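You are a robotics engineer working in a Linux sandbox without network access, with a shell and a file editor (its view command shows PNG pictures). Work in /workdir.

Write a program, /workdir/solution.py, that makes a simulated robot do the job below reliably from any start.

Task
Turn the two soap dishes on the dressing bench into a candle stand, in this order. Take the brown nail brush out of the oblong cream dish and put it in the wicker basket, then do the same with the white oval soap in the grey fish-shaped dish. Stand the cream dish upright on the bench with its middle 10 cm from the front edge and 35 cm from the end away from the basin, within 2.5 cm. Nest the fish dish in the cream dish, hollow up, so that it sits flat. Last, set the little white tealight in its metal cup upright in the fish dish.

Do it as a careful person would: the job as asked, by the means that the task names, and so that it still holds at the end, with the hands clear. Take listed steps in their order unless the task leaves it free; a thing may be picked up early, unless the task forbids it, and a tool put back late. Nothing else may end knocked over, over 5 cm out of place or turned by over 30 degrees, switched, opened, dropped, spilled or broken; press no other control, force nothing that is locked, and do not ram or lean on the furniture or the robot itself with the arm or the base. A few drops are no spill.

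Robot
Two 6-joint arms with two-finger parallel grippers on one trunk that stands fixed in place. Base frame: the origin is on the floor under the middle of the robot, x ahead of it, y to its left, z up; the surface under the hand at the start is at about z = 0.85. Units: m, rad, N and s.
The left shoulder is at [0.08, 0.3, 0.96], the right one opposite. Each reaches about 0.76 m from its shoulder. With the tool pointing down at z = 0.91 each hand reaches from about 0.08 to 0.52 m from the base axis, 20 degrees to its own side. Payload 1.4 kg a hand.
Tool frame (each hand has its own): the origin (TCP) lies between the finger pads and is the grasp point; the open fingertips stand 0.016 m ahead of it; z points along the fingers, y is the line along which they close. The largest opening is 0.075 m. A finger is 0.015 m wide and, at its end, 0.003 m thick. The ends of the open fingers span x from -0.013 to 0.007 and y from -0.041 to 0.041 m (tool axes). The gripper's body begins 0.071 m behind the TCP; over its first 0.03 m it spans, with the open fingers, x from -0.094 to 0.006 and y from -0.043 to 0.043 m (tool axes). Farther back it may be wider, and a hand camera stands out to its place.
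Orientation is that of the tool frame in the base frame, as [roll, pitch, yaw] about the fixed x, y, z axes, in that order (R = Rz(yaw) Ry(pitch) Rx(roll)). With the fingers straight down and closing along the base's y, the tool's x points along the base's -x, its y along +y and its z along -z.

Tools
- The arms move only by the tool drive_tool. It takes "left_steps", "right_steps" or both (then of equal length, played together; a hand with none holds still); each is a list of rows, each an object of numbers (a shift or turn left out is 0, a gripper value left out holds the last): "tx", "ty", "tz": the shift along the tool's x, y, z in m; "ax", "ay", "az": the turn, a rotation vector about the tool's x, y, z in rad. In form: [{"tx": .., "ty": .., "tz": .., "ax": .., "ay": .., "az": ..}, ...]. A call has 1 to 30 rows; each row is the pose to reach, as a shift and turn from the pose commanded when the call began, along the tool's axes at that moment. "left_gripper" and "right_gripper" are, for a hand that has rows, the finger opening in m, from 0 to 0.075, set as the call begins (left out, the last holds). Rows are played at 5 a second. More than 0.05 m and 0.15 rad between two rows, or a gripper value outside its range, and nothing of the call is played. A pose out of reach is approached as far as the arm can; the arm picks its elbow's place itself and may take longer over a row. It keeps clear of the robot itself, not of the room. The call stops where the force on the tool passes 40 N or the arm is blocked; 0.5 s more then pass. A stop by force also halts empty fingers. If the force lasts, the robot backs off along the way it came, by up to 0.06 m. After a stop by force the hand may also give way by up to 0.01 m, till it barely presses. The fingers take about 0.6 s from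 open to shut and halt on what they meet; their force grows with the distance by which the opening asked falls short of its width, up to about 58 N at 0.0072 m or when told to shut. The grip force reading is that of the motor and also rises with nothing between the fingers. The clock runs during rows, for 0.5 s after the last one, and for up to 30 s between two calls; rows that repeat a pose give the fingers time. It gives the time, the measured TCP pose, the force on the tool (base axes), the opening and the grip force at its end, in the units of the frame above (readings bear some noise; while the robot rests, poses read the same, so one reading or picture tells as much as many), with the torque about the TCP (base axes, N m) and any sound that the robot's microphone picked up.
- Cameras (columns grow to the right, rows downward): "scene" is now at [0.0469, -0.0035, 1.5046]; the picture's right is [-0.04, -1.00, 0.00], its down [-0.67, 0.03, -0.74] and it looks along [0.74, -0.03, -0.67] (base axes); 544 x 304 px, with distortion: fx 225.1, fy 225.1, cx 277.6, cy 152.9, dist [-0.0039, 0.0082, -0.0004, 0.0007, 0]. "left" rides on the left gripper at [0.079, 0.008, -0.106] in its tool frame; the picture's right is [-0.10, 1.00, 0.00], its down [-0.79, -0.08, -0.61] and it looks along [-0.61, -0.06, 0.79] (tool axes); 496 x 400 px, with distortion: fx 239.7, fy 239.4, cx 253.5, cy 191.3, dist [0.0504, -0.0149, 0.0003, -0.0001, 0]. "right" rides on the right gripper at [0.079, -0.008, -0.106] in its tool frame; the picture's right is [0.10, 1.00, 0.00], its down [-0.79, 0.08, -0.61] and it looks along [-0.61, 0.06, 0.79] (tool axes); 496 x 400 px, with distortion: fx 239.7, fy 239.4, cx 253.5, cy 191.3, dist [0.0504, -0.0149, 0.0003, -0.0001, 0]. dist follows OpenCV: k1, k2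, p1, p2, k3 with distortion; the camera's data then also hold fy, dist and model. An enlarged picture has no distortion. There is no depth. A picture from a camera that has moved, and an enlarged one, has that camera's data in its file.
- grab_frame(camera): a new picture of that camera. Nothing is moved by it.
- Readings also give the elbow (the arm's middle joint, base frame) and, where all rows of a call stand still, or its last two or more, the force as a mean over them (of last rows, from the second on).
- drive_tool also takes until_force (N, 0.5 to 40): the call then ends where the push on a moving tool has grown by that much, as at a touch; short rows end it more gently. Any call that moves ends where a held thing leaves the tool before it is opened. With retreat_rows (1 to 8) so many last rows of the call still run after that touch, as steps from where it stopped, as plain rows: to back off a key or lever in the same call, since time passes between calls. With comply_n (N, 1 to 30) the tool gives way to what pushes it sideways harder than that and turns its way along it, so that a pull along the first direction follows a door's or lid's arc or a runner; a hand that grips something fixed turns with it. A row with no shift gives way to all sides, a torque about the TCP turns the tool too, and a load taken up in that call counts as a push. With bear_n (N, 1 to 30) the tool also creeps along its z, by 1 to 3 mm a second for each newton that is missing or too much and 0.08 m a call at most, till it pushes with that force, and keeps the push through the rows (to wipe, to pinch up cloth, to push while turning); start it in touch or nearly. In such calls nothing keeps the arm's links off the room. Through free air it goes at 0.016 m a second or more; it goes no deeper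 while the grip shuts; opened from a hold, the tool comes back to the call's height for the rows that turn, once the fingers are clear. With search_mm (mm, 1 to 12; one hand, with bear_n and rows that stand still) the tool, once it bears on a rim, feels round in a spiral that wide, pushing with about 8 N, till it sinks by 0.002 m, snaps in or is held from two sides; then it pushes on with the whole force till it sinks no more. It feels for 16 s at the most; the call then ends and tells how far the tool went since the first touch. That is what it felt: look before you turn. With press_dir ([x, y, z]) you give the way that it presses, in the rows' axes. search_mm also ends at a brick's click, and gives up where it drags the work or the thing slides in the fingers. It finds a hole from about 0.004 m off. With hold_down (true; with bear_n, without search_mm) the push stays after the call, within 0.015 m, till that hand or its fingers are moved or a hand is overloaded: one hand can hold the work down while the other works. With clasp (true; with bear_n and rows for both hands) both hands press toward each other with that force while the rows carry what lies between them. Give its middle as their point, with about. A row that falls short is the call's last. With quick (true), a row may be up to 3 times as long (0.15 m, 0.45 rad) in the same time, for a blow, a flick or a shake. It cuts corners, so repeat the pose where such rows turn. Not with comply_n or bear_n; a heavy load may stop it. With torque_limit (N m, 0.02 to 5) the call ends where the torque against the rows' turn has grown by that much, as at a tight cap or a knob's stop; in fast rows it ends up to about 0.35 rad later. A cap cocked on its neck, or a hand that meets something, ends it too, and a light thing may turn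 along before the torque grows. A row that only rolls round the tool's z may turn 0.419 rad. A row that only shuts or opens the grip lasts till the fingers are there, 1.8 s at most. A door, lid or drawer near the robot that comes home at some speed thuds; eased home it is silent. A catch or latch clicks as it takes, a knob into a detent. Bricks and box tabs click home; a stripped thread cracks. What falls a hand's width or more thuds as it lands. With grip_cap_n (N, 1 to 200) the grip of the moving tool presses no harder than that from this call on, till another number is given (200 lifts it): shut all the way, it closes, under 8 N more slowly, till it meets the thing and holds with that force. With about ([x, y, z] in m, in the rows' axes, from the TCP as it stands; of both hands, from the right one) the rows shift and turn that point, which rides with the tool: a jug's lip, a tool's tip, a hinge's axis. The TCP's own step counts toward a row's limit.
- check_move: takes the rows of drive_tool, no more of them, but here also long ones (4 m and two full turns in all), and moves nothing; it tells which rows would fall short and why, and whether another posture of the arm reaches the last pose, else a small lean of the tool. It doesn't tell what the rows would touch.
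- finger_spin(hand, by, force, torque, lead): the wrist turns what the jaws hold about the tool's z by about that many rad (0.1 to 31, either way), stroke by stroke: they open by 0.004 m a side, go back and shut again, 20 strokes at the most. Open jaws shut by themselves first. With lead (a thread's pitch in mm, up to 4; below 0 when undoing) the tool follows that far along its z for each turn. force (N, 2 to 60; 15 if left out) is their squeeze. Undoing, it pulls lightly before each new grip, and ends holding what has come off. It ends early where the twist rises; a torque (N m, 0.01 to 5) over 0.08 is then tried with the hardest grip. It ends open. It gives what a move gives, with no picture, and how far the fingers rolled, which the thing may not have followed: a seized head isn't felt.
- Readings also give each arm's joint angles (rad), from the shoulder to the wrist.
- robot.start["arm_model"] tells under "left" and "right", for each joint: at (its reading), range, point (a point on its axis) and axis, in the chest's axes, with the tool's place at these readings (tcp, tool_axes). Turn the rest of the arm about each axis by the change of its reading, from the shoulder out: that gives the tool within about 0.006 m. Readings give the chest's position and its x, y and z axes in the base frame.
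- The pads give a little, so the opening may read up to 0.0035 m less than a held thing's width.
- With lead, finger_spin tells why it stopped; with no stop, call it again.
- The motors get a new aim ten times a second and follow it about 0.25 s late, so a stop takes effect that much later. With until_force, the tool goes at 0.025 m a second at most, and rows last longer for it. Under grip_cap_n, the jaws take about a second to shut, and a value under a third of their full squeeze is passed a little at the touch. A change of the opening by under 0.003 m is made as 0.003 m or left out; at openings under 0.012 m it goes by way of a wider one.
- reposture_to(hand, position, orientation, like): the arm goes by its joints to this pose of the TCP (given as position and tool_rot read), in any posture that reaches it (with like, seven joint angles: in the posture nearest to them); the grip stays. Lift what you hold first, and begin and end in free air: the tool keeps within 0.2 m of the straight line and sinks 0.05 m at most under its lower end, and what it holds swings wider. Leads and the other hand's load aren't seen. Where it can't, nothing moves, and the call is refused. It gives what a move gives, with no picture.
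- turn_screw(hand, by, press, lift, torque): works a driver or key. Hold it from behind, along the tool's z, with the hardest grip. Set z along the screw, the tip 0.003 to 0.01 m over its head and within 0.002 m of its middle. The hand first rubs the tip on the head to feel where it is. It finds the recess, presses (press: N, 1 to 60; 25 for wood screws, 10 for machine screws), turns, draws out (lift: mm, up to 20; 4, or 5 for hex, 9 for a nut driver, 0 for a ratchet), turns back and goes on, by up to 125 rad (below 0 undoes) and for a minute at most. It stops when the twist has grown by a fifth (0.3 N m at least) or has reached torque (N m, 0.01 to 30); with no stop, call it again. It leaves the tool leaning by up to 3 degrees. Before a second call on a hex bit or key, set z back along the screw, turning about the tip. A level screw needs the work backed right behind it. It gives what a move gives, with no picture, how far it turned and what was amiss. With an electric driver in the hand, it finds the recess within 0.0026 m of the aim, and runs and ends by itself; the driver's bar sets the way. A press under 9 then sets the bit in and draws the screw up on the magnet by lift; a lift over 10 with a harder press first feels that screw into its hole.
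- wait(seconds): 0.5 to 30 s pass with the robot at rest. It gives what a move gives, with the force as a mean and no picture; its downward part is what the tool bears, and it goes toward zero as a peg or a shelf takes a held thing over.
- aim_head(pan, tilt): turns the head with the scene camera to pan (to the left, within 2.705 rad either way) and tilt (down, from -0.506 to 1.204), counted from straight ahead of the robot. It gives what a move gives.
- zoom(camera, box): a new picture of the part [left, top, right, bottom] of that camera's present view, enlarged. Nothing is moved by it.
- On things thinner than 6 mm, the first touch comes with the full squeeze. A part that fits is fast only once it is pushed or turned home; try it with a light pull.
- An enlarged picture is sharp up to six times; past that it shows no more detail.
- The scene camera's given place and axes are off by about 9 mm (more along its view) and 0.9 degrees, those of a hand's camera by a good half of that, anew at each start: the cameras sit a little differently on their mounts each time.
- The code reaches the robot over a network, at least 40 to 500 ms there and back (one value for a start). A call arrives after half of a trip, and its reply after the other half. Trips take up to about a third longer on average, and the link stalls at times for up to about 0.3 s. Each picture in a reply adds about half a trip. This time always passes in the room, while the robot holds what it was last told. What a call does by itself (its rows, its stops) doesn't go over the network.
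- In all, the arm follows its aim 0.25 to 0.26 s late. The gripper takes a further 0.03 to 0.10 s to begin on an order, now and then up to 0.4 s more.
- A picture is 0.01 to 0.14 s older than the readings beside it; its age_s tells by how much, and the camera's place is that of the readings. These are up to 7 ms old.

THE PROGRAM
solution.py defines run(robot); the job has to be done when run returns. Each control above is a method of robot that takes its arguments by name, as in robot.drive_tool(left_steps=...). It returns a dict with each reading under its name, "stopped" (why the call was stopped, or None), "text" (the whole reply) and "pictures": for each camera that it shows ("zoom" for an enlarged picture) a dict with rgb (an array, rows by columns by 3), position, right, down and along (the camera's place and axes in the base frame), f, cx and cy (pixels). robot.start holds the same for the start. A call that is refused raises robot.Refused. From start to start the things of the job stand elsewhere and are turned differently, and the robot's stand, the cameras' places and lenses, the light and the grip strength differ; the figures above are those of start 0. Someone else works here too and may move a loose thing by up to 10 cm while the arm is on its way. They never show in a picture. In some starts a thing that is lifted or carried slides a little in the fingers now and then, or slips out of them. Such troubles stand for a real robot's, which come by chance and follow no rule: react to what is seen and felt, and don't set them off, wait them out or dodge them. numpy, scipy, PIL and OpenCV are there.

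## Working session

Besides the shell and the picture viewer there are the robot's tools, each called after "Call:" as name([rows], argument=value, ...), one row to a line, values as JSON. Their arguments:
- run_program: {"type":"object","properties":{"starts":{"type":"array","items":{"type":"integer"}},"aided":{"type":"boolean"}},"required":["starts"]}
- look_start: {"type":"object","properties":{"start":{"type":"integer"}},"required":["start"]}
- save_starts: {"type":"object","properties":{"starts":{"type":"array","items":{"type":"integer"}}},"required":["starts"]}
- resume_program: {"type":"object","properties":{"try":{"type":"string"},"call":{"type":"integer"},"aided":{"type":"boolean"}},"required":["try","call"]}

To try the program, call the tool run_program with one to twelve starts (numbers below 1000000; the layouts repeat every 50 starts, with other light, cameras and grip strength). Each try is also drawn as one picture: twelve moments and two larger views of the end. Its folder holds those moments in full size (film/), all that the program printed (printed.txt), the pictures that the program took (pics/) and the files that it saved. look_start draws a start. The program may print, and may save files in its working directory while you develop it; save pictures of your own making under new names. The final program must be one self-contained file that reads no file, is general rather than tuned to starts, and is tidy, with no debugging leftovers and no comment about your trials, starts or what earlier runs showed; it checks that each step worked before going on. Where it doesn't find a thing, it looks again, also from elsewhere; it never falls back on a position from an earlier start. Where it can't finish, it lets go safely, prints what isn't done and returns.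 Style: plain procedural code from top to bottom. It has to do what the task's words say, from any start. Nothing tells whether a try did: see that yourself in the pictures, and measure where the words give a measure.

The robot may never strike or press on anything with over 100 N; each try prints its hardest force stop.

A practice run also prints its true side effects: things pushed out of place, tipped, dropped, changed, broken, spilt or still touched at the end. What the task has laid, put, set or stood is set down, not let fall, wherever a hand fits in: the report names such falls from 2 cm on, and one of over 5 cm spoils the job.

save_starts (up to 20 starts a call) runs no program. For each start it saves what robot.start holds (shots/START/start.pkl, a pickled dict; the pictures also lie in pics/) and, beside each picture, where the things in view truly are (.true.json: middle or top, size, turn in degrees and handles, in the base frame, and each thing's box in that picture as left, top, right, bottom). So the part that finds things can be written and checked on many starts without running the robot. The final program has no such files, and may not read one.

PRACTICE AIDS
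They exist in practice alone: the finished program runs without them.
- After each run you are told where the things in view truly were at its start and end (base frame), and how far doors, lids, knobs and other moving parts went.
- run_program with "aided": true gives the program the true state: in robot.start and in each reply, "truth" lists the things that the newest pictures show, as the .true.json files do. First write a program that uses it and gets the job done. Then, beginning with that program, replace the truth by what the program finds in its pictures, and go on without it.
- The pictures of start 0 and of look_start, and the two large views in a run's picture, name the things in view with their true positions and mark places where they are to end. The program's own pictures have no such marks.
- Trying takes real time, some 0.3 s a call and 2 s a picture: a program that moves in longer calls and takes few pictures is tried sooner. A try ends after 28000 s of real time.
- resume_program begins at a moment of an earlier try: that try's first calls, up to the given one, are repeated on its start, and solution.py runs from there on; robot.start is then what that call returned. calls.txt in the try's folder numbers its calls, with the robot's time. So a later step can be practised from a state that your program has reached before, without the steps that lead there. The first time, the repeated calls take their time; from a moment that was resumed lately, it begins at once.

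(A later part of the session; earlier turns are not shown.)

```bash
cd /workdir; cat p4.py; cat dev.py; cat lib.py
```

```text
# ---------------------------------------------------------------- the hand cameras

def calibrate_mount(robot, arm):
    """Find where the camera sits on the hand from the outline of the open fingers."""
    arm['view'] = make_view(robot.grab_frame(camera=arm['name'])['pictures'][arm['name']])
    view = dict(arm['view'], pose=inv(arm['read']) @ arm['view']['pose'], free=np.ones_like(arm['view']['free']))
    poses, [(match, _)], _ = fit(view, [('fingers', np.eye(4), np.zeros(6))], np.diag(np.repeat([0.005, 0.007], 3) ** 2),
                                 widths=(10, 6, 3, 1.5, 1))
    arm['mount'] = poses[0] if match > 0.6 else view['pose']
    return match > 0.6


def camera_doubt(arm):
    """How the camera's pose follows the arm's error, and that error's covariance after one more move."""
    joints = joints_now(arm)
    camera = true_pose(arm, joints) @ arm['mount']
    slopes = np.array([step_between(camera, true_pose(arm, joints, arm['error'] + 1e-5 * e) @ arm['mount'])
                       for e in np.eye(15)]).T / 1e-5
    return slopes, arm['spread'] + np.diag(np.repeat([0.002, 0.006, 0.002, 0.0, 0.0005], 3) ** 2)


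def learn_from(arm, camera, remaining):
    """Correct the arm's error so that its camera is where a picture shows it to be."""
    slopes, spread = camera_doubt(arm)
    gain = spread @ slopes.T @ inv(slopes @ spread @ slopes.T)
    for _ in range(2):
        arm['error'] = arm['error'] + gain @ step_between(where(arm) @ arm['mount'], camera)
    arm['spread'] = spread - gain @ slopes @ spread + gain @ remaining @ gain.T


def blank_out(view, kind, pose):
    hull = cv2.convexHull(np.int32(np.clip(project(view, apply(pose, body_points(kind))), -2000, 2000)))
    cv2.fillConvexPoly(view['free'], hull, 0)
    cv2.polylines(view['free'], [hull], True, 0, 7)


def hand_view(robot, arm):
    """A picture of the hand's camera, placed where the camera is believed to be. A dish in the hand is measured,
    and whatever the hand holds is blanked out."""
    view = make_view(robot.grab_frame(camera=arm['name'])['pictures'][arm['name']])
    if arm['held']:
        kind, in_hand = arm['held']
        view['pose'] = arm['mount']
        if kind in RIMS:
            swing = np.block([[np.eye(3), np.cross(arm['mount'][:3, 3], np.eye(3))], [np.zeros((3, 3)), np.eye(3)]])
            spread = swing @ np.diag([0.004, 0.0015, 0.004, 0.12, 0.1, 0.06]) ** 2 @ swing.T
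            things = [(kind, in_hand, np.zeros(6))]
            poses, [(match, _)], _ = fit(view, things, spread, [likeliest_camera(view, things, spread), in_hand], FINE)
            if match > 0.45:
                arm['held'] = kind, arm['mount'] @ inv(poses[0]) @ in_hand
        blank_out(view, *arm['held'])
    view['pose'] = where(arm) @ arm['mount']
    arm['view'] = view
    return view


def slack_of(kind):
    return np.array([0.003, 0, 0, 0, 0, 0.01]) if kind == 'bench' else sliding(kind, 0.002)


def look(robot, arm, world, stowed):
    """Take a picture with the hand's camera, and correct from it both the arm and the places of the things.
    Gives how well each thing matches."""
    view = hand_view(robot, arm)
    kinds = [kind for kind in world if kind not in stowed]
    things = [(kind, world[kind], slack_of(kind)) for kind in kinds]
    slopes, spread = camera_doubt(arm)
    spread = slopes @ spread @ slopes.T
    start = [likeliest_camera(view, things, 2 * spread)] + [world[kind] for kind in kinds]
    poses, matches, remaining = fit(view, things, spread, start, FINE)
    for i, (kind, (match, seen)) in enumerate(zip(kinds, matches)):
        if kind in GRIPS and seen > 0.6 and match < 0.5:
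            x, y, foot = world[kind][:3, 3]
            match, pose = search(dict(view, pose=poses[0]), kind, foot, (x - 0.12, y - 0.12), (x + 0.12, y + 0.12))
            if match > FOUND[kind]:
                things[i], poses[i + 1] = (kind, pose, sliding(kind, 0.01)), pose
                poses, matches, remaining = fit(view, things, spread, poses, FINE)
    learn_from(arm, poses[0], remaining)
    world.update({kind: pose for kind, pose, (match, _) in zip(kinds, poses[1:], matches) if match > 0.4})
    return {kind: match for kind, (match, _) in zip(kinds, matches)}

# ---------------------------------------------------------------- the head camera

FOUND = dict(basket=0.45, cream=0.58, fish=0.55, brush=0.6, soap=0.62, tealight=0.7)
FINE = (3, 2, 1.5, 0.9)


def head_view(robot, head):
    """The bench as the head's camera sees it, pieced together from enlarged pictures."""
    lens = robot.start['pictures']['scene']
    height, width = lens['rgb'].shape[:2]
    zoomed, centre = 610.0, np.array([530.0, 300.0])
    canvas = np.zeros((560, 1060, 3), np.uint8)
    for corner in ((-0.88, -0.5), (-0.01, -0.5), (-0.88, -0.03), (-0.01, -0.03)):
        left, top = (lens['cx'], lens['cy']) + lens['f'] * np.array(corner)
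        box = np.clip([left, top, left + 0.89 * lens['f'], top + 0.5 * lens['f']], 0, (width, height) * 2)
        part = robot.zoom(camera='scene', box=[int(side) for side in box])['pictures']['zoom']
        scale = zoomed / part['f']
        mapping = np.c_[scale * np.eye(2), centre - scale * np.array([part['cx'], part['cy']])]
        cv2.warpAffine(part['rgb'], mapping, canvas.shape[1::-1], canvas, cv2.INTER_CUBIC, cv2.BORDER_TRANSPARENT)
    view = make_view(dict(part, rgb=canvas, f=zoomed, cx=centre[0], cy=centre[1]))
    view['pose'] = view['pose'] @ head.get('correction', np.eye(4))
    return view


def stand_on_support(view, world, kind):
    """Put a thing that was found at the height of the dish floor or bench under it."""
    eye, pose = view['pose'][:3, 3], world[kind]
    seen_at = pose[:3, 3] + [0, 0, EDGE_HEIGHT[kind]]
    foot = BENCH_Z
    for dish, floor in (('cream', CREAM_FLOOR), ('fish', FISH_FLOOR)):
        if dish == kind or kind in ('basket', 'cream'):
            break
        if dish in world and np.linalg.norm(apply(inv(world[dish]), [seen_at])[0, :2] / [0.05, 0.035]) < 1:
            foot = world[dish][2, 3] + floor
    foot += 0.0015 * (kind == 'brush')
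    x, y, _ = eye + (seen_at - eye) * (foot + EDGE_HEIGHT[kind] - eye[2]) / (seen_at[2] - eye[2])
    world[kind] = fit(view, [(kind, standing(x, y, foot, yaw_of(pose)), sliding(kind, 0.005))], widths=FINE)[0][1]


def survey(robot, head, world, stowed):
    """Find the things with the head's camera. Gives those that it saw."""
    view = head_view(robot, head)
    seen = []
    for kind in FOUND:
        match = 0
        if kind in world and kind not in stowed:
            poses, [(match, _)], _ = fit(view, [(kind, world[kind], sliding(kind, 0.005))])
            match, pose = match * has_colour(view, kind, poses[1]), poses[1]
        if match < FOUND[kind] + 0.05:
            match, pose = search(view, kind, BENCH_Z + 0.005 * (kind != 'basket'), (0.3, -0.48), (0.85, 0.48))
        if match > FOUND[kind]:
            world[kind] = pose
            stand_on_support(view, world, kind)
            seen.append(kind)
    if 'correction' not in head and len(seen) >= 4:
        things = [(kind, world[kind], sliding(kind, 0.02)) for kind in seen]
        poses, _, _ = fit(view, things, np.diag([1e-4, 1e-4, 0.008, 0.01, 0.01, 1e-4]) ** 2, widths=(2, 1.5, 0.9, 0.9))
        head['correction'] = inv(view['pose']) @ poses[0]
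        view['pose'] = poses[0]
        world.update(zip(seen, poses[1:]))
    if 'bench' not in head and seen:
        corner = find_bench_corner(view, max(world[kind][1, 3] for kind in seen) + 0.04)
        if corner is not None:
            head['bench'] = corner
    if 'bench' in head:
        world['bench'] = head['bench']
    return seen

# ---------------------------------------------------------------- handling

PARKED = np.array([-0.9, -0.115, 1.84, 1.419, np.pi / 2, 0])


def lifted(pose, rise):
    return nudge(pose, [0, 0, rise, 0, 0, 0])


def drawn_out(pose, distance):
    """A tool pose moved upward along the plane of the finger pads."""
    closing = pose[:3, 1]
    return nudge(pose, np.r_[distance * unit([0, 0, 1] - closing[2] * closing), 0, 0, 0])


def rise(robot, arm, height):
    start = where(arm)
    return follow(robot, arm, [raised(arm, start, part) for part in np.linspace(0, height, 2 + int(height / 0.012))[1:]], 0.07)


def hover(robot, arm, world, pose):
    pose = true_pose(arm, raised(arm, pose, 0))
    return travel(robot, arm, world, pose) and settle(robot, arm, pose, 0.002, 2)


def come_down(robot, arm, pose):
    return glide(robot, arm, pose, 0.04, keep_lag=True) and settle(robot, arm, pose)


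def is_holding(arm):
    width = GRIPS[arm['held'][0]][1]
    return max(width - 0.008, 0.0005) < arm['opening'] < width + 0.008


def apart(a, b):
    return np.linalg.norm(a[:2, 3] - b[:2, 3])


def aim_at(robot, arm, world, stowed, kind, goal):
    """Bring the open hand over a thing, looking at it on the way and from there. Gives the grasp, or None."""
    for _ in range(3):
        grasp, cost = choose_grasp(arm, world, kind, goal)
        if cost > 15 or not travel(robot, arm, world, viewpoint(arm, world, kind, world[kind] @ grasp)):
            return None
        if look(robot, arm, world, stowed)[kind] < 0.45:
            return None
        grasp, cost = choose_grasp(arm, world, kind, goal)
        before = world[kind]
        set_fingers(robot, arm, GRIPS[kind][0])
        if cost > 15 or not hover(robot, arm, world, drawn_out(before @ grasp, 0.025)):
            return None
        look(robot, arm, world, stowed)
        if apart(before, world[kind]) < 0.008:
            return grasp
    return None


def pick_up(robot, arm, world, stowed, kind, goal):
    grasp = aim_at(robot, arm, world, stowed, kind, goal)
    if grasp is None or not come_down(robot, arm, world[kind] @ grasp):
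        return False
    set_fingers(robot, arm, 0, GRIPS[kind][2])
    arm['held'] = kind, inv(grasp)
    if not is_holding(arm):
        return False
    del world[kind]
    return rise(robot, arm, 0.02) and is_holding(arm)


def put_down(robot, arm, world, stowed):
    kind = arm['held'][0]
    if kind in ('cream', 'fish', 'tealight'):
        look(robot, arm, world, stowed)
    if kind in ('fish', 'tealight'):
        if not travel(robot, arm, world, viewpoint(arm, world, SUPPORT[kind], choose_place(arm, world, goal_of(world, kind))[0])):
            return False
        look(robot, arm, world, stowed)
    pose, cost = choose_place(arm, world, goal_of(world, kind))
    if not hover(robot, arm, world, lifted(pose, 0.02)):
        return False
    if kind in ('cream', 'fish', 'tealight'):
        look(robot, arm, world, stowed)
        pose, cost = choose_place(arm, world, goal_of(world, kind))
    if not come_down(robot, arm, pose) or not is_holding(arm):
        return False
    left = where(arm) @ arm['held'][1]
    world[kind] = standing(*left[:2, 3], goal_of(world, kind)[2, 3], yaw_of(left))
    if kind in ('brush', 'soap'):
        stowed.add(kind)
    return True


def let_go(robot, arm):
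    if arm['held']:
        set_fingers(robot, arm, min(arm['opening'] + 0.014, FULL_OPENING))
        arm['held'] = None
    glide(robot, arm, drawn_out(where(arm), 0.016), 0.04)
    rise(robot, arm, 0.03)


SUPPORT = dict(brush='basket', soap='basket', cream='bench', fish='cream', tealight='fish')


def goal_of(world, kind):
    """Where a thing is to stand; for the basket, the middle of its floor."""
    support = SUPPORT[kind]
    return world[support] @ frame(dict(basket=(0, 0, BASKET_FLOOR), bench=(0.10, -0.35, 0), cream=(0, 0, CREAM_FLOOR),
                                       fish=(0, 0, FISH_FLOOR))[support])


def in_place(world, stowed, kind):
    if SUPPORT[kind] == 'basket':
        return kind in stowed
    return kind in world and apart(world[kind], goal_of(world, kind)) < 0.015


def run(robot):
    arms = [new_arm(name, robot.start) for name in ('left', 'right')]
    robot.aim_head(pan=0.0, tilt=0.95)
    for arm in arms:
        follow(robot, arm, [raised(arm, where(arm), height) for height in (0.04, 0.08, 0.12)] + [PARKED])
        calibrate_mount(robot, arm)
    head, world, stowed = {}, {}, set()
    for _ in range(9):
        seen = survey(robot, head, world, stowed)
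        for kind in ('brush', 'soap'):
            if kind not in seen or (np.abs(apply(inv(world['basket']), [world[kind][:3, 3]])[0, :2]) < (0.14, 0.1)).all():
                stowed.add(kind)
        todo = [kind for kind in GRIPS if not in_place(world, stowed, kind)]
        if not todo:
            break
        kind = todo[0]
        arm = min(arms, key=lambda arm: choose_grasp(arm, world, kind, goal_of(world, kind))[1])
        done = pick_up(robot, arm, world, stowed, kind, goal_of(world, kind)) and put_down(robot, arm, world, stowed)
        let_go(robot, arm)
        if done and kind in ('fish', 'tealight'):
            travel(robot, arm, world, viewpoint(arm, world, 'fish', where(arm)))
            look(robot, arm, world, stowed)
        travel(robot, arm, world, true_pose(arm, PARKED))
        set_fingers(robot, arm, FULL_OPENING)


# ================= development harness =================
import pickle as _pk, time as _tm, json as _js, traceback as _tb
_LOG=open('log.txt','w');_S=dict(n=0,clock=0,truth=None,views=0)
np.set_printoptions(linewidth=250,suppress=True,precision=1)
_T0=_tm.time()
def _say(*a): print('[%d %.0f/%.0f]'%(_S['n'],_S['clock'],_tm.time()-_T0),*a,file=_LOG,flush=True)
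_NAMES=dict(cream='soap dish',fish='fish soap dish',brush='worn nail brush',soap='guest soap',tealight='tealight',basket='guest basket')
def _truth():
    return {k:t for k,n in _NAMES.items() for t in (_S['truth'] or []) if t['name']==n and 'centre' in t}
def _tr(k):
    t=_truth().get(k);return '' if t is None else '%s true %s yaw %s tilt %s foot %s'%(k,t['centre'],t.get('yaw'),t.get('tilt'),t['foot_top_z'][0])
def _pz(T): return '(%.1f %.1f %.1f y%.0f l%.1f)'%(*(T[:3,3]*1000),np.degrees(yaw_of(T)),np.degrees(lean_of(T)))
class _R:
    def __init__(s,r): s.r=r;s.start=r.start;s.Refused=r.Refused
    def __getattr__(s,name):
        def call(**kw):
            rep=getattr(s.r,name)(**kw);_S['n']+=1;_S['clock']=rep.get('clock',_S['clock']);_S['rep']=rep
            if rep.get('truth') is not None and rep.get('pictures'): _S['truth']=rep['truth']
            extra=[l for l in rep['text'].split('\n') if ':' not in l or 'reach' in l or 'ound' in l or 'heard' in l] if name=='drive_tool' else []
            if rep.get('stopped') or extra: _say('!!',name,rep.get('stopped'),extra)
            return rep
        return call
def _wrap(name,after):
    f=globals()[name]
    def g(*a,**k):
        r=f(*a,**k);after(r,*a,**k);return r
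    globals()[name]=g
def _keep(tag,view,world,**k):
    _S['views']+=1;_pk.dump(dict(k,rgb=view['rgb'],f=view['f'],centre=view['centre'],pose=view['pose'],world=dict(world),truth=_S['truth'],n=_S['n']),open('v%03d_%s.pkl'%(_S['n'],tag),'wb'))
def _head(r,*a): _S['hv']=r
def _survey(r,robot,head,world,*a):
    _say('survey',' '.join(k[:3]+_pz(T).replace(' l0.0','') for k,T in world.items() if k in r or k=='bench'));_keep('head',_S['hv'],world)
    if _truth(): _say('   ',' | '.join('%s %s y%s t%s'%(k[:3],t['centre'],t.get('yaw'),t.get('tilt')) for k,t in _truth().items()))
_look0=look
def look(robot,arm,world,*a,**k):
    T0=where(arm);w0=dict(world);h0=arm['held'];r=_look0(robot,arm,world,*a,**k)
    _say('look',arm['name'],'tcp',_pz(where(arm)),'corr',step_between(T0,where(arm))*np.repeat([1000,57.3],3),' '.join('%s %.2f/%.0f'%(k[:3],m,1000*np.linalg.norm(world[k][:3,3]-w0[k][:3,3])) for k,m in r.items() if m>0.05 and k in world))
    if arm['held']: _say('    held',step_between(h0[1],arm['held'][1])*np.repeat([1000,57.3],3),_pz(where(arm)@arm['held'][1]),_tr(arm['held'][0]))
    _keep(arm['name'],dict(arm['view'],pose=where(arm)@arm['mount']),world,held=arm['held'],tool=where(arm),before=w0,tool0=T0,mount=arm['mount'],joints=joints_now(arm));return r
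_wrap('head_view',_head);_wrap('survey',_survey)
_wrap('calibrate_mount',lambda r,robot,arm:r or _say('mount failed'))
_wrap('choose_grasp',lambda r,arm,world,kind,*a,**k:_say('  grasp',arm['name'],kind,'%.2f'%r[1],'tilt %.0f'%np.degrees(np.arccos(-r[0][2,2]))) if r[1]>5 else 0)
_wrap('choose_place',lambda r,arm,*a,**k:_say('  place','%.2f'%r[1],_pz(r[0])) if r[1]>5 else 0)
_wrap('come_down',lambda r,robot,arm,pose,*a,**k:_say('down',arm['name'],r,_pz(pose),'miss',step_between(pose,where(arm))*np.repeat([1000,57.3],3),'lag',step_between(arm['read'],arm['command'])[:3]*1000,'F',_S['rep'][arm['name']+'_ft_force']))
_wrap('set_fingers',lambda r,robot,arm,opening,*a,**k:opening==0 and _say('shut',arm['opening'],_S['rep'][arm['name']+'_gripper_force']))
_wrap('pick_up',lambda r,robot,arm,world,stowed,kind,*a,**k:_say('PICK',kind,r,arm['opening']))
_wrap('put_down',lambda r,robot,arm,*a,**k:_say('PUT',r,arm['opening']))
_DR=[]
_drive0=drive
def drive(robot,arm,commands,**k):
    q0=joints_now(arm);c0=backward(arm['side'],arm['command'])[0];r=_drive0(robot,arm,commands,**k)
    _DR.append(dict(n=_S['n'],name=arm['name'],q0=q0,c0=c0,cmd=backward(arm['side'],np.array(commands))[0],q=joints_now(arm),qr=_S['rep'][arm['name']+'_joint angles'],ok=r,held=arm['held'] and arm['held'][0],F=_S['rep'][arm['name']+'_ft_force'],k=k));return r
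_run0=run
def run(robot):
    t=_tm.time()
    try: _run0(_R(robot))
    except Exception: _say(_tb.format_exc());print('CRASH')
    _pk.dump(_DR,open('drives.pkl','wb'));_say('end','%.0fs real'%(_tm.time()-t))
import sys,pickle,json,time,glob
exec(open('/workdir/final.py').read())
import types;P=types.SimpleNamespace(**globals())
from dbg import truthposes,draw
from vis import mont
np.set_printoptions(linewidth=220,suppress=True,precision=3)
def LV(run,n):
    d=pickle.load(open(glob.glob(f'/workdir/runs/{run}*/v{n:03d}_*.pkl')[0],'rb'));T=d['pose']
    v=make_view(dict(rgb=d['rgb'],f=d['f'],cx=d['centre'][0],cy=d['centre'][1],right=T[:3,0],down=T[:3,1],along=T[:3,2],position=T[:3,3]))
    return v,d
def crop(v,p,h,s):
    u=project(v,[p])[0];im=cv2.getRectSubPix(v['rgb'],(2*h,2*h),(float(u[0]),float(u[1])))
    return cv2.resize(im,None,fx=s,fy=s,interpolation=cv2.INTER_CUBIC)
```

```bash
cd /workdir; ls runs; cat dbg.py vis.py; ls shots | wc -l; ls shots/0; cat shots/0/pics/*scene*.true.json 2>/dev/null | head -c 3500; ls runs/010_start14 | head -50
```

```text
002_start1
005_start0
006_start0
007_start0
008_start0
008_start14
008_start3
009_start3
010_start0
010_start12
010_start14
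010_start7
011_start14
012_start14
013_start14
014_start14
015_start14
from vis import load,mont
import json,pickle
def draw(P,view,things,cam=None,s=2,crop=None):
    cv2,np=P.cv2,P.np
    im=cv2.resize(view['rgb'],None,fx=s,fy=s,interpolation=cv2.INTER_CUBIC)
    cam=view['pose'] if cam is None else cam
    for k,T in things:
        e=P.find_edges(view,cam,k,T,3)
        h=(e['strength']*np.exp(-e['where']**2/2)).max(1)
        for u,a,sn in zip(e['pixels'],h,e['seen']):
            if np.abs(u).max()<3000: cv2.circle(im,(int((u[0]+.5)*s),int((u[1]+.5)*s)),1 if s>2 else 0,((0,255,0) if a>0.4 else (255,0,0)) if sn else (0,0,255),-1)
    if crop is not None:
        u=P.project(view,[crop[0]],cam)[0]*s;h=crop[1]*s
        im=cv2.getRectSubPix(im,(int(2*h),int(2*h)),(float(u[0]),float(u[1])))
    return im
def truthposes(P,tl):
    np=P.np;tr={t['name']:t for t in tl if 'centre' in t and 'yaw' in t};o={}
    for k,n in dict(cream='soap dish',fish='fish soap dish',brush='worn nail brush',soap='guest soap',tealight='tealight',basket='guest basket').items():
        if n in tr:
            t=tr[n];y=np.radians(t['yaw'])+np.pi;c=t['centre']
            o[k]=P.standing(c[0],c[1],t['foot_top_z'][0],y)
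            if k=='fish': o[k]=o[k]@P.frame((0.011,0,0))
    for t in tl:
        if t['name']=='guest basket' and 'top' in t: o['basket']=P.standing(t['top'][0],t['top'][1],0.85,np.radians(t['yaw']))
    return o
import pickle,cv2,numpy as np,json
from scipy.spatial.transform import Rotation as Rot
def load(run,n): return pickle.load(open(f'/workdir/runs/{run}/{n}.pkl','rb'))
def campose(c):
    T=np.eye(4);R=np.c_[c['right'],c['down'],c['along']];u,_,v=np.linalg.svd(R);T[:3,:3]=u@v;T[:3,3]=c['position'];return T
def undist(c):
    if 'dist' not in c: return c['rgb']
    K=np.array([[c['f'],0,c['cx']],[0,c['fy'],c['cy']],[0,0,1]]);K2=K.copy();K2[1,1]=c['f']
    return cv2.undistort(c['rgb'],K,np.array(c['dist']),None,K2)
def proj(c,P,T=None):
    T=campose(c) if T is None else T
    d=(np.atleast_2d(P)-T[:3,3])@T[:3,:3]
    return np.c_[c['cx']+c['f']*d[:,0]/d[:,2],c['cy']+c['f']*d[:,1]/d[:,2]]
def ortho(c,ctr,half,z,res,T=None):
    n=int(2*half/res);g=(np.arange(n)-(n-1)/2)*res
    X,Y=np.meshgrid(ctr[0]-g,ctr[1]-g,indexing='ij')
    u=proj(c,np.c_[X.ravel(),Y.ravel(),np.full(n*n,z)],T).astype(np.float32).reshape(n,n,2)
    return cv2.remap(undist(c),u[...,0],u[...,1],cv2.INTER_CUBIC)
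def mont(ims,cols,f='pics/m.png',s=1):
    h=max(m.shape[0] for m in ims);w=max(m.shape[1] for m in ims);W=np.zeros((h*((len(ims)+cols-1)//cols),w*cols,3),np.uint8)
    for i,m in enumerate(ims): W[i//cols*h:i//cols*h+m.shape[0],i%cols*w:i%cols*w+m.shape[1]]=m if m.ndim==3 else m[...,None]
    if s!=1: W=cv2.resize(W,None,fx=s,fy=s,interpolation=cv2.INTER_AREA if s<1 else cv2.INTER_CUBIC)
    cv2.imwrite('/workdir/'+f,W[...,::-1])
50
pics
start.pkl
{"time_s": 0.0, "things": [{"name": "worn nail brush", "centre": [0.51, -0.08, 0.876], "size": [0.096, 0.046, 0.027], "yaw": 180.0, "tilt": 0, "foot_top_z": [0.862, 0.889], "box": [292, 187, 309, 215]}, {"name": "guest basket", "top": [0.7, 0.06, 0.858], "size": [0.242, 0.162], "yaw": -90.0}, {"name": "guest soap", "centre": [0.51, 0.2, 0.871], "size": [0.064, 0.046, 0.033], "yaw": -180.0, "tilt": 0, "foot_top_z": [0.854, 0.887], "box": [210, 194, 225, 211]}, {"name": "soap dish", "centre": [0.51, -0.08, 0.862], "size": [0.125, 0.09, 0.024], "yaw": 180.0, "tilt": 0, "foot_top_z": [0.85, 0.874], "box": [287, 186, 316, 218]}, {"name": "dressing bench top", "top": [0.79, -0.36, 0.85], "size": [0.74, 1.48], "yaw": -180.0}, {"name": "fish soap dish", "centre": [0.499, 0.2, 0.865], "size": [0.158, 0.089, 0.029], "yaw": 180.0, "tilt": 0, "foot_top_z": [0.85, 0.879], "box": [202, 185, 232, 227]}, {"name": "soap dish", "top": [0.51, -0.08, 0.86], "size": [0.091, 0.056], "yaw": 180.0}, {"name": "tealight", "centre": [0.523, -0.244, 0.858], "size": [0.038, 0.038, 0.017], "yaw": 121.0, "tilt": 0, "foot_top_z": [0.85, 0.867], "box": [342, 193, 355, 205]}, {"name": "spa dish", "top": [0.51, 0.2, 0.854], "size": [0.071, 0.049], "yaw": 180.0}, {"name": "bench top left drawer", "centre": [0.624, 0.171, 0.634], "handles": [[0.402, 0.171, 0.68]],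 "moves": "slides", "axis": [-1.0, 0.0, 0.0], "now": 0.0, "shut_open": [0.0, 0.43], "box": [169, 243, 289, 266]}, {"name": "guest basket", "centre": [0.7, 0.06, 0.9], "size": [0.3, 0.22, 0.1], "yaw": -90.0, "tilt": 0, "foot_top_z": [0.85, 0.95], "box": [217, 130, 301, 183]}, {"name": "comb", "centre": [0.79, -0.49, 0.852], "size": [0.175, 0.04, 0.004], "yaw": 174.0, "tilt": 0, "foot_top_z": [0.85, 0.854], "box": [380, 136, 393, 146]}, {"name": "face cloth", "centre": [0.839, -0.266, 0.853], "corners": [[0.687, -0.412, 0.853], [0.989, -0.414, 0.853], [0.997, -0.111, 0.853], [0.695, -0.108, 0.853]], "top_z": 0.855, "own_corners": [[0.997, -0.111, 0.853], [0.695, -0.108, 0.853], [0.687, -0.412, 0.853], [0.989, -0.414, 0.853]], "lies_open": 1.0, "box": [298, 122, 376, 167]}, {"name": "linen cupboard left door", "centre": [0.434, -0.205, 0.449], "handles": [[0.402, -0.338, 0.69]], "moves": "turns", "axis": [0.0, 0.0, -1.0], "pivot": [0.427, -0.044, 0.0], "now": 0.0, "shut_open": [0.0, 100.0], "box": [287, 241, 385, 300]}]}calls.txt
drives.pkl
film
film.png
log.txt
pics
printed.txt
solution.py
v009_head.pkl
v013_left.pkl
v018_left.pkl
v038_head.pkl
v041_left.pkl
v046_left.pkl
v071_head.pkl
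v073_right.pkl
v078_right.pkl
v085_right.pkl
v090_right.pkl
v103_head.pkl
v106_left.pkl
v111_left.pkl
v118_left.pkl
v120_left.pkl
v125_left.pkl
v134_left.pkl
v141_head.pkl
v143_right.pkl
v148_right.pkl
v155_right.pkl
v165_head.pkl
v167_right.pkl
v172_right.pkl
v177_right.pkl
v179_right.pkl
v184_right.pkl
v193_right.pkl
v200_head.pkl
```

```bash
cd /workdir; cut -c1-220 runs/010_start14/log.txt
```

```text
[9 10/26] survey bas(602.2 89.6 850.0 y88) cre(400.7 -78.6 850.0 y-180) fis(400.8 200.9 850.0 y0) bru(400.8 -78.4 861.5 y0) soa(400.0 200.7 854.0 y180) tea(406.6 -194.0 850.0 y0) ben(290.0 412.0 850.0 y-0)
[9 10/26]     cre [0.41, -0.08, 0.862] y180.0 t0 | fis [0.399, 0.2, 0.865] y180.0 t0 | bru [0.41, -0.08, 0.876] y180.0 t0 | soa [0.41, 0.2, 0.871] y-180.0 t0 | tea [0.416, -0.196, 0.858] y-112.0 t0
[13 31/56] look left tcp (366.7 -42.8 954.3 y-167 l170.3) corr [-7.8  6.8 -3.7  2.2  0.3 -0.1] bas 0.63/1 cre 0.82/0 fis 0.16/0 bru 0.77/0 tea 0.96/0 ben 0.23/0
[18 38/69] look left tcp (387.1 -77.7 911.3 y180 l159.9) corr [-0.   0.2 -1.1  0.1 -0.1 -0.1] bas 0.58/0 cre 0.64/0 bru 0.53/1 tea 0.92/0
[19 41/72] down left True (387.8 -78.7 888.3 y-180 l159.6) miss [ 0.5  0.1 -0.2  0.3 -0.  -0.6] lag [-0.5 -1.3  6.6] F [6.3, -8.2, 1.8]
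[20 43/77] shut 0.0353 31.3
[21 44/80] PICK brush True 0.0353
[27 57/110] down left True (578.6 155.8 888.9 y178 l156.8) miss [-0.3  0.  -0.2 -0.1 -0.3  0. ] lag [ 3.1 -0.2  9.9] F [9.8, -3.4, 1.5]
[27 57/110] PUT True 0.0353
[38 73/138] survey bas(602.1 89.6 850.0 y88) cre(400.3 -78.6 850.0 y-180) fis(400.8 200.9 850.0 y0) soa(400.0 200.6 854.0 y-180) tea(406.7 -194.0 850.0 y0) ben(290.0 412.0 850.0 y-0)
[38 73/138]     cre [0.41, -0.08, 0.862] y180.0 t0 | fis [0.399, 0.2, 0.865] y180.0 t0 | bru [0.598, 0.151, 0.871] y-180.0 t0 | soa [0.41, 0.2, 0.871] y-180.0 t0 | tea [0.416, -0.196, 0.858] y-112.0 t0
[41 88/165] look left tcp (419.3 161.5 976.5 y-170 l156.9) corr [-3.  -0.6  0.8 -0.8 -0.7  0.2] bas 0.71/1 cre 0.44/1 fis 0.40/5 soa 0.96/2
[46 97/178] look left tcp (395.7 201.5 907.5 y180 l174.1) corr [-0.2 -0.2  4.8  0.2 -0.2 -0.1] bas 0.35/0 fis 0.52/4 soa 0.84/2
[50 103/188] down left True (397.8 200.8 878.3 y-180 l174.6) miss [ 1.3 -0.8  1.5 -0.1 -0.5 -0.2] lag [ -6.4   2.2 -10.9] F [3.9, -0.3, 6.4]
[51 104/190] shut 0.0453 19.6
[52 106/192] PICK soap True 0.0453
[60 119/221] down left True (564.2 53.6 884.9 y-175 l152.2) miss [-1.2  0.8  1.7  0.1 -0.1  0. ] lag [ 0.7 -2.7  4.5] F [-11.6, 6.5, -2.7]
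[60 119/221] PUT True 0.0453
[71 135/252] survey bas(602.1 89.6 850.0 y88) cre(400.3 -78.6 850.0 y-180) fis(400.6 200.7 850.0 y0) tea(406.7 -194.0 850.0 y0) ben(290.0 412.0 850.0 y-0) soa(574.6 53.0 850.0 y5)
[71 135/252]     cre [0.41, -0.08, 0.862] y180.0 t0 | fis [0.399, 0.2, 0.865] y180.0 t0 | bru [0.598, 0.151, 0.871] y-180.0 t0 | soa [0.578, 0.05, 0.875] y-173.0 t0 | tea [0.416, -0.196, 0.858] y-112.0 t0
[73 144/269] look right tcp (360.1 -106.0 959.6 y168 l162.0) corr [-11.3   3.    0.9  -0.4  -3.3   0.2] bas 0.69/1 cre 0.80/0 fis 0.69/1 tea 0.84/1 ben 0.42/1
[78 152/283] look right tcp (395.7 -128.8 900.6 y178 l162.5) corr [-1.7  0.6 -0.2  0.2  0.1  0.1] bas 0.76/1 cre 0.70/0 tea 0.77/0
[82 157/290] down right True (398.4 -123.6 877.5 y178 l162.8) miss [ 0.9  0.9  0.2  0.  -0.  -0.1] lag [ 1.2  0.6 -0.1] F [-3.4, -1.2, -1.6]
[83 159/292] shut 0.0034 52.4
[84 160/294] PICK cream True 0.0034
[85 160/296] look right tcp (394.7 -124.9 887.8 y178 l163.7) corr [-0.  -0.5 -1.4 -0.1 -0.   0. ] bas 0.76/0 tea 0.80/0
[85 160/296]     held [ 1.5 -2.7  1.9  3.4  0.  -0.2] (395.1 -82.7 857.5 y180 l3.9) cream true [0.404, -0.082, 0.87] yaw 180.0 tilt 4 foot 0.853
[90 167/313] look right tcp (391.4 20.5 895.2 y175 l160.2) corr [ 1.1  1.  -0.9 -0.4 -0.2  0. ] bas 0.76/0 fis 0.63/1
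[90 167/313]     held [-0.1 -0.4 -0.2  0.6 -0.1 -0.1] (394.6 63.6 867.1 y178 l1.4) cream true [0.404, 0.062, 0.879] yaw 177.0 tilt 1 foot 0.865
[94 173/324] down right True (387.6 18.8 877.1 y175 l159.3) miss [ 0.3  0.7 -0.1  0.7  0.  -0. ] lag [ 0.2 -1.5  5.3] F [5.1, 4.2, -2.2]
[94 173/324] PUT True 0.0034
[103 185/346] survey bas(602.1 89.6 850.0 y88) fis(400.5 200.7 850.0 y0) tea(406.7 -194.0 850.0 y-0) ben(290.0 412.0 850.0 y-0) soa(574.7 52.9 850.0 y6) cre(388.0 64.2 850.0 y178)
[103 185/346]     cre [0.398, 0.063, 0.862] y177.0 t0 | fis [0.399, 0.2, 0.865] y180.0 t0 | bru [0.598, 0.151, 0.871] y-180.0 t0 | soa [0.578, 0.05, 0.875] y-173.0 t0 | tea [0.416, -0.196, 0.858] y-112.0 t0
[106 198/370] look left tcp (386.3 250.0 944.4 y167 l172.6) corr [ 0.1  0.7  1.4  0.1  0.6 -0. ] bas 0.49/1 fis 0.60/1 ben 0.11/0 cre 0.57/1
[111 206/388] look left tcp (397.1 253.1 905.8 y-177 l157.8) corr [ 0.4 -0.5  0.8  0.1 -0.3 -0.1] bas 0.59/0 fis 0.58/1 cre 0.41/1
[115 211/396] down left True (396.6 244.9 882.4 y-177 l157.7) miss [-2.1 -1.1 -1.4 -0.3  0.4  0. ] lag [ 1.5 -1.2 -0.5] F [-3.8, 0.3, -0.4]
[116 213/398] shut 0.0037 42.4
[117 214/400] PICK fish True 0.0037
[118 214/402] look left tcp (390.3 247.5 889.4 y-176 l159.0) corr [ 0.3  1.8 -1.   0.1  0.   0.2] bas 0.72/1 cre 0.39/0
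[118 214/402]     held [-0.7  0.3 -4.4  0.6  1.4  0.3] (392.1 205.4 860.6 y-1 l3.0) fish true [0.394, 0.202, 0.874] yaw 180.0 tilt 2 foot 0.857
[120 219/417] look left tcp (376.9 60.1 961.2 y-180 l148.4) corr [ 0.5 -1.8 -2.  -0.   0.2 -0.1] bas 0.33/0 cre 0.67/1
[120 219/417]     held [-0.4 -1.9  0.8  1.3 -0.1  0.6] (375.1 11.1 941.5 y-7 l12.6) fish true [0.374, 0.017, 0.958] yaw 175.0 tilt 12 foot 0.932
[125 225/431] look left tcp (384.7 106.3 907.5 y-178 l159.4) corr [-0.6 -1.7 -0.  -0.  -0.1 -0.2] bas 0.56/1 cre 0.35/0
[125 225/431]     held [-0.5  0.4 -1.1 -0.3 -1.  -0.2] (387.5 63.8 878.4 y-2 l1.1) fish true [0.386, 0.063, 0.893] yaw 179.0 tilt 1 foot 0.876
[129 230/447] down left True (386.3 106.6 888.5 y-178 l159.0) miss [ 2.8 -3.2  2.1 -1.6 -1.2 -0.3] lag [ -7.6   6.6 -10.1] F [2.3, -0.5, 3.6]
[129 230/447] PUT True 0.0037
[134 237/465] look left tcp (379.7 53.8 984.8 y-168 l143.0) corr [ 1.8  0.7 -0.6 -0.1  0.3  0.1] bas 0.41/2 tea 0.91/1 cre 0.34/0 fis 0.41/1
[141 250/491] survey bas(602.1 89.6 850.0 y88) tea(406.7 -194.0 850.0 y-0) ben(290.0 412.0 850.0 y-0) soa(574.6 53.0 850.0 y5) fis(390.4 65.4 860.0 y-2)
[141 250/491]     cre [0.398, 0.065, 0.862] y179.0 t0 | fis [0.391, 0.066, 0.877] y178.0 t6 | bru [0.598, 0.151, 0.871] y-180.0 t0 | soa [0.578, 0.05, 0.875] y-173.0 t0 | tea [0.416, -0.196, 0.858] y-112.0 t0
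[143 260/507] look right tcp (432.9 -227.9 944.9 y118 l166.6) corr [-0.4 -1.3  0.2 -0.   0.1  0.1] tea 0.90/1 ben 0.26/0
[148 269/523] look right tcp (406.2 -193.2 893.0 y-156 l165.3) corr [ 3.2  2.1  0.2  0.6 -0.2 -0.3] bas 0.69/2 tea 0.73/2 cre 0.33/0 fis 0.41/4
[152 274/531] down right True (403.7 -196.5 867.8 y-155 l166.3) miss [-0.4 -0.1 -2.1  0.1  0.3  0.1] lag [-1.1 -1.8  1.8] F [0.9, 0.3, -0.8]
[153 278/536] shut 0.0372 7.0
[154 279/538] PICK tealight True 0.0372
[155 279/540] look right tcp (398.4 -197.6 878.1 y-155 l167.7) corr [-1.3 -0.3 -0.5 -0.1  0.1  0.1] bas 0.68/1 ben 0.05/0 cre 0.09/0 fis 0.42/1
[155 279/540]     held [0. 0. 0. 0. 0. 0.] (401.5 -196.1 860.2 y0 l1.4) tealight true [0.412, -0.196, 0.871] yaw -112.0 tilt 1 foot 0.862
[156 284/551] !! drive_tool stopped in row 8 (right hand): the held thing left the tool; the commanded pose is now the measured one []
[156 284/551] PUT False 0.0068
[165 295/577] survey bas(602.2 89.6 850.0 y88) ben(290.0 412.0 850.0 y-0) soa(574.6 53.0 850.0 y5) fis(390.4 65.3 860.0 y-2) tea(423.8 -133.1 850.0 y-0)
[165 295/577]     cre [0.398, 0.065, 0.862] y179.0 t0 | fis [0.391, 0.066, 0.877] y178.0 t6 | bru [0.598, 0.151, 0.871] y-180.0 t0 | soa [0.578, 0.05, 0.875] y-173.0 t0 | tea [0.434, -0.135, 0.858] y-54.0 t0
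[167 306/594] look right tcp (445.1 -177.5 918.7 y125 l172.3) corr [-0.   0.1 -0.3 -0.  -0.  -0. ] tea 0.89/0
[172 314/610] look right tcp (420.9 -131.4 892.6 y144 l166.8) corr [ 0.9 -0.2  0.8  0.2 -0.1 -0.2] bas 0.45/1 tea 0.81/0
[174 317/616] down right True (421.0 -130.8 867.8 y144 l166.7) miss [-0.3 -0.3 -1.  -0.2 -0.  -0.1] lag [-1.5 -0.2 -5.1] F [1.4, 0.6, 2.6]
[175 320/622] shut 0.0372 8.5
[176 321/624] PICK tealight True 0.0372
[177 321/626] look right tcp (419.8 -131.5 878.0 y145 l167.2) corr [ 0.1  0.7 -0.3  0.2  0.1  0. ] bas 0.43/0
[177 321/626]     held [0. 0. 0. 0. 0. 0.] (422.6 -133.8 860.1 y0 l0.9) tealight true [0.431, -0.136, 0.87] yaw -54.0 tilt 1 foot 0.861
[179 329/642] look right tcp (382.7 70.3 983.5 y-80 l156.9) corr [-3.6 -4.3 -1.4  0.1 -0.4 -0.6] bas 0.73/1 ben 0.47/0 cre 0.38/0 fis 0.57/2
[179 329/642]     held [0. 0. 0. 0. 0. 0.] (388.6 74.0 966.7 y130 l20.5) tealight true [0.399, 0.075, 0.973] yaw 73.0 tilt 20 foot 0.956
[184 336/657] look right tcp (392.7 62.6 904.2 y-101 l166.3) corr [-0.2  0.3  2.8 -0.6  0.7  0.2] bas 0.58/2 ben 0.62/1 cre 0.37/0 fis 0.44/2
[184 336/657]     held [0. 0. 0. 0. 0. 0.] (393.4 66.4 886.4 y115 l0.5) tealight true [0.403, 0.066, 0.889] yaw 54.0 tilt 3 foot 0.879
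[188 342/669] down right True (391.7 60.8 881.8 y-89 l166.7) miss [ 0.3  0.1  8.   0.2 -0.5  0.2] lag [ -3.4  -0.5 -18.9] F [-3.3, -3.7, 4.4]
[188 342/669] PUT True 0.0372
[193 348/680] look right tcp (383.5 73.8 979.5 y-76 l158.2) corr [ 1.1  0.1 -2.2  0.4 -0.4 -0.2] bas 0.73/2 ben 0.73/1 cre 0.33/0 fis 0.59/2 tea 0.65/1
[200 359/696] survey bas(602.1 89.6 850.0 y88) ben(290.0 412.0 850.0 y-0) soa(574.6 53.0 850.0 y5) fis(391.1 65.7 860.0 y-0)
[200 359/696]     cre [0.398, 0.065, 0.862] y179.0 t0 | fis [0.391, 0.066, 0.877] y179.0 t6 | bru [0.598, 0.151, 0.871] y-180.0 t0 | soa [0.578, 0.05, 0.875] y-173.0 t0 | tea [0.404, 0.063, 0.875] y66.0 t6
[200 359/696] end 696s real
```

View /workdir/runs/010_start14/film.png

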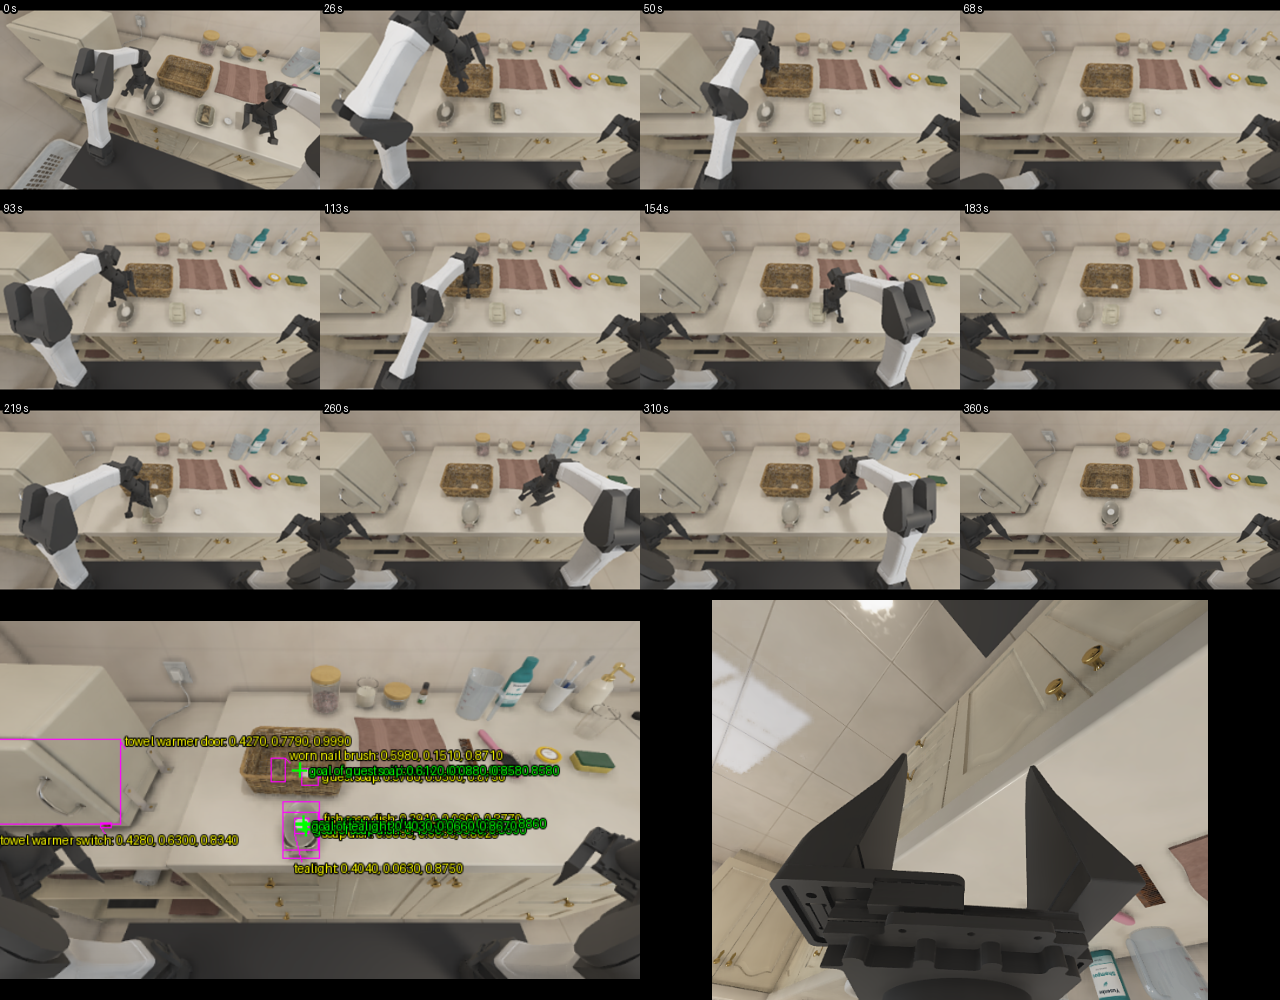

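```bash
cd /workdir; cat runs/010_start14/printed.txt | cut -c1-400 | head -30; ls runs/010_start14/film; ls -la runs/010_start14/pics | head; cat t11.py; cat runs/015_start14/solution.py | tail -80
```

```text
00_0s.png
01_26s.png
02_50s.png
03_68s.png
04_93s.png
05_113s.png
06_154s.png
07_183s.png
08_219s.png
09_260s.png
10_310s.png
11_360s.png
total 13596
drwxr-xr-x 2 agent agent   4096 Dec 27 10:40 .
drwxr-xr-x 4 agent agent   4096 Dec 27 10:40 ..
-rw-r--r-- 1 agent agent    275 Jan  1  1970 000_left.json
-rw-r--r-- 1 agent agent 206623 Jan  1  1970 000_left.png
-rw-r--r-- 1 agent agent    279 Jan  1  1970 000_right.json
-rw-r--r-- 1 agent agent 293375 Jan  1  1970 000_right.png
-rw-r--r-- 1 agent agent    276 Jan  1  1970 000_scene.json
-rw-r--r-- 1 agent agent 233208 Jan  1  1970 000_scene.png
-rw-r--r-- 1 agent agent    275 Jan  1  1970 004_left.json
import sys,pickle,json,time
exec(open('p1.py').read()+open('p2.py').read()+open('p3.py').read())
import types;P=types.SimpleNamespace(**globals())
from dbg import truthposes
np.set_printoptions(linewidth=220,suppress=True,precision=3)
def layout(s):
    tl=[]
    for c in ['scene','left','right']: tl+=json.load(open(f'shots/{s}/pics/000_{c}.true.json'))['things']
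    W=truthposes(P,tl);W['bench']=standing(W['cream'][0,3]-0.11,W['cream'][1,3]+0.49,0.85,0)
    st=pickle.load(open(f'shots/{s}/start.pkl','rb'))
    arms=[new_arm(n,st) for n in('left','right')]
    for a in arms:
        v=make_view(st['pictures'][a['name']]);a['mount']=inv(a['read'])@v['pose'];a['view']=v
    return W,arms
if __name__=='__main__':
  for s in map(int,sys.argv[1:]):
    W,arms=layout(s);t=time.time();o=[]
    for k in ['brush','soap','cream','fish','tealight']:
        if k not in W: continue
        pl=[choose_grasp(a,W,k) for a in arms];i=np.argmin([p[1] for p in pl]);a=arms[i];g=W[k]@pl[i][0]
        a['opening']=GRIPS[k][1];a['held']=(k,inv(pl[i][0]));T,c=choose_place(a,W)
        pts=moving_points(a);hp=hand_points(GRIPS[k][0])
        r1=gaps(W,apply(g,hp),k).min();r2=gaps(W,apply(T,pts),k).min()
        ac,dn=route(a,W,nudge(g,[0,0,0.03,0,0,0]),nudge(T,[0,0,0.03,0,0,0]));rr=room_along(a,W,ac+dn,pts)
        th=T@a['held'][1];fall=apply(th,[[0,0,MIDDLE_HEIGHT[k]]])[0,2]-0.858-MIDDLE_HEIGHT[k]
        o.append('%s %s %.1f t%.0f/%.0f g%.0f/%.0f/%.0f r%.0f/%.0f%s'%(k[:3],a['name'][0],pl[i][1],np.degrees(np.arccos(-g[2,2])),np.degrees(np.arccos(-T[2,2])),r1*1e3,rr*1e3,r2*1e3,joints_for(a,g)[1]*1e3,joints_for(a,T)[1]*1e3,' f%.0f'%(fall*1e3) if k in('brush','soap') else ''))
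        W[k]=standing(th[0,3],th[1,3],0.858,yaw_of(th)) if k in('brush','soap') else th;a['held']=None
    print(s,W['basket'][:2,3],' | '.join(o),'%.0fs'%(time.time()-t),flush=True)
        return False
    left = where(arm) @ arm['held'][1]
    world[kind] = standing(*left[:2, 3], goal_of(world, kind)[2, 3], yaw_of(left))
    if kind in ('brush', 'soap'):
        stowed.add(kind)
    return True


def let_go(robot, arm):
    if arm['held']:
        set_fingers(robot, arm, min(arm['opening'] + 0.014, FULL_OPENING))
        arm['held'] = None
    glide(robot, arm, drawn_out(where(arm), 0.016), 0.04)
    rise(robot, arm, 0.03)


SUPPORT = dict(brush='basket', soap='basket', cream='bench', fish='cream', tealight='fish')


def goal_of(world, kind):
    """Where a thing is to stand; for the basket, the middle of its floor."""
    support = SUPPORT[kind]
    return world[support] @ frame(dict(basket=(0, 0, BASKET_FLOOR), bench=(0.10, -0.35, 0), cream=(0, 0, CREAM_FLOOR),
                                       fish=(0, 0, FISH_FLOOR))[support])


def in_place(world, stowed, kind):
    if SUPPORT[kind] == 'basket':
        return kind in stowed
    return kind in world and apart(world[kind], goal_of(world, kind)) < 0.015


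def run(robot):
    arms = [new_arm(name, robot.start) for name in ('left', 'right')]
    robot.aim_head(pan=0.0, tilt=0.95)
    for arm in arms:
        follow(robot, arm, [raised(arm, where(arm), height) for height in (0.04, 0.08, 0.12)] + [PARKED])
        calibrate_mount(robot, arm)
    head, world, stowed = {}, {}, set()
    for _ in range(9):
        seen = survey(robot, head, world, stowed)
        for kind in ('brush', 'soap'):
            if kind not in seen or (np.abs(apply(inv(world['basket']), [world[kind][:3, 3]])[0, :2]) < (0.14, 0.1)).all():
                stowed.add(kind)
        todo = [kind for kind in GRIPS if not in_place(world, stowed, kind)]
        if not todo:
            break
        kind = todo[0]
        arm = min(arms, key=lambda arm: choose_grasp(arm, world, kind, goal_of(world, kind))[1])
        done = pick_up(robot, arm, world, stowed, kind, goal_of(world, kind)) and put_down(robot, arm, world, stowed)
        let_go(robot, arm)
        if done and kind in ('fish', 'tealight'):
            travel(robot, arm, world, viewpoint(arm, world, 'fish', where(arm)))
            look(robot, arm, world, stowed)
        travel(robot, arm, world, true_pose(arm, PARKED))
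        set_fingers(robot, arm, FULL_OPENING)
def run(robot):
    np.set_printoptions(precision=1,suppress=True)
    arm=new_arm('left',robot.start)
    def tr(tag,say=True):
        r=robot.grab_frame(camera='scene');take_reading(arm,robot.wait(seconds=0.5));T={(t['name'],'top' in t):t for t in r['truth']}
        f,c=T.get(('spa dish',True)),T[('soap dish',False)];ff=T[('fish soap dish',False)]
        top=np.array(f['top']);c0=np.array(c['centre'])
        if say: print(tag,'lag',step_between(arm['read'],arm['command'])[:3]*1000,'off',(top-c0)[:2]*1000,'z',top[2],ff['centre'][2],'tilt',ff['tilt'],'yaw',(ff['yaw']-c['yaw']+180)%360-180)
        return top,c0,np.radians((ff['yaw']-c['yaw']+180)%360-180)
    f,c,y=tr('hover',0);H=arm['read'].copy();pivot=H[:3,3]+[0,-0.043,0]
    def about(T,p,v): return frame(p,turn(v))@frame(-p)@T
    def lower(pose):
        for i in range(9):
            pose=lifted(pose,-0.0015);settle(robot,arm,pose,0.0007,2)
            if arm['read'][2,3]-pose[2,3]>0.0012: break
        arm['command']=arm['command'];drive(robot,arm,[nudge(arm['read'],0.4*step_between(arm['read'],arm['command']))]*2)
    pose=nudge(arm['read'],np.r_[(c-f)[:2]+[-0.001,0],-0.007,0,0,0]);settle(robot,arm,pose,0.0006,4);lower(pose);tr('low')
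    set_fingers(robot,arm,0.012);tr('open')
    for dyaw,dp in [(0,None),(0.3,None),(0.25,None),(0.3,None)]:
        f,c,y=tr('',0);set_fingers(robot,arm,0,40);off=(f-c)[0]
        pivot=arm['read'][:3,3]-turn([0,0,y])@[0,0.043,0]
        pose=about(lifted(arm['read'],0.007),pivot+[0,0,0.04],[0,off/0.057,dyaw]);glide(robot,arm,pose,0.03);settle(robot,arm,pose,0.0007,3)
        f,c,y=tr('',0);pose=nudge(arm['read'],np.r_[(c-f)[:2],0,0,0,0]);settle(robot,arm,pose,0.0006,4);lower(pose);tr('low')
        set_fingers(robot,arm,0.012);tr('open')
```

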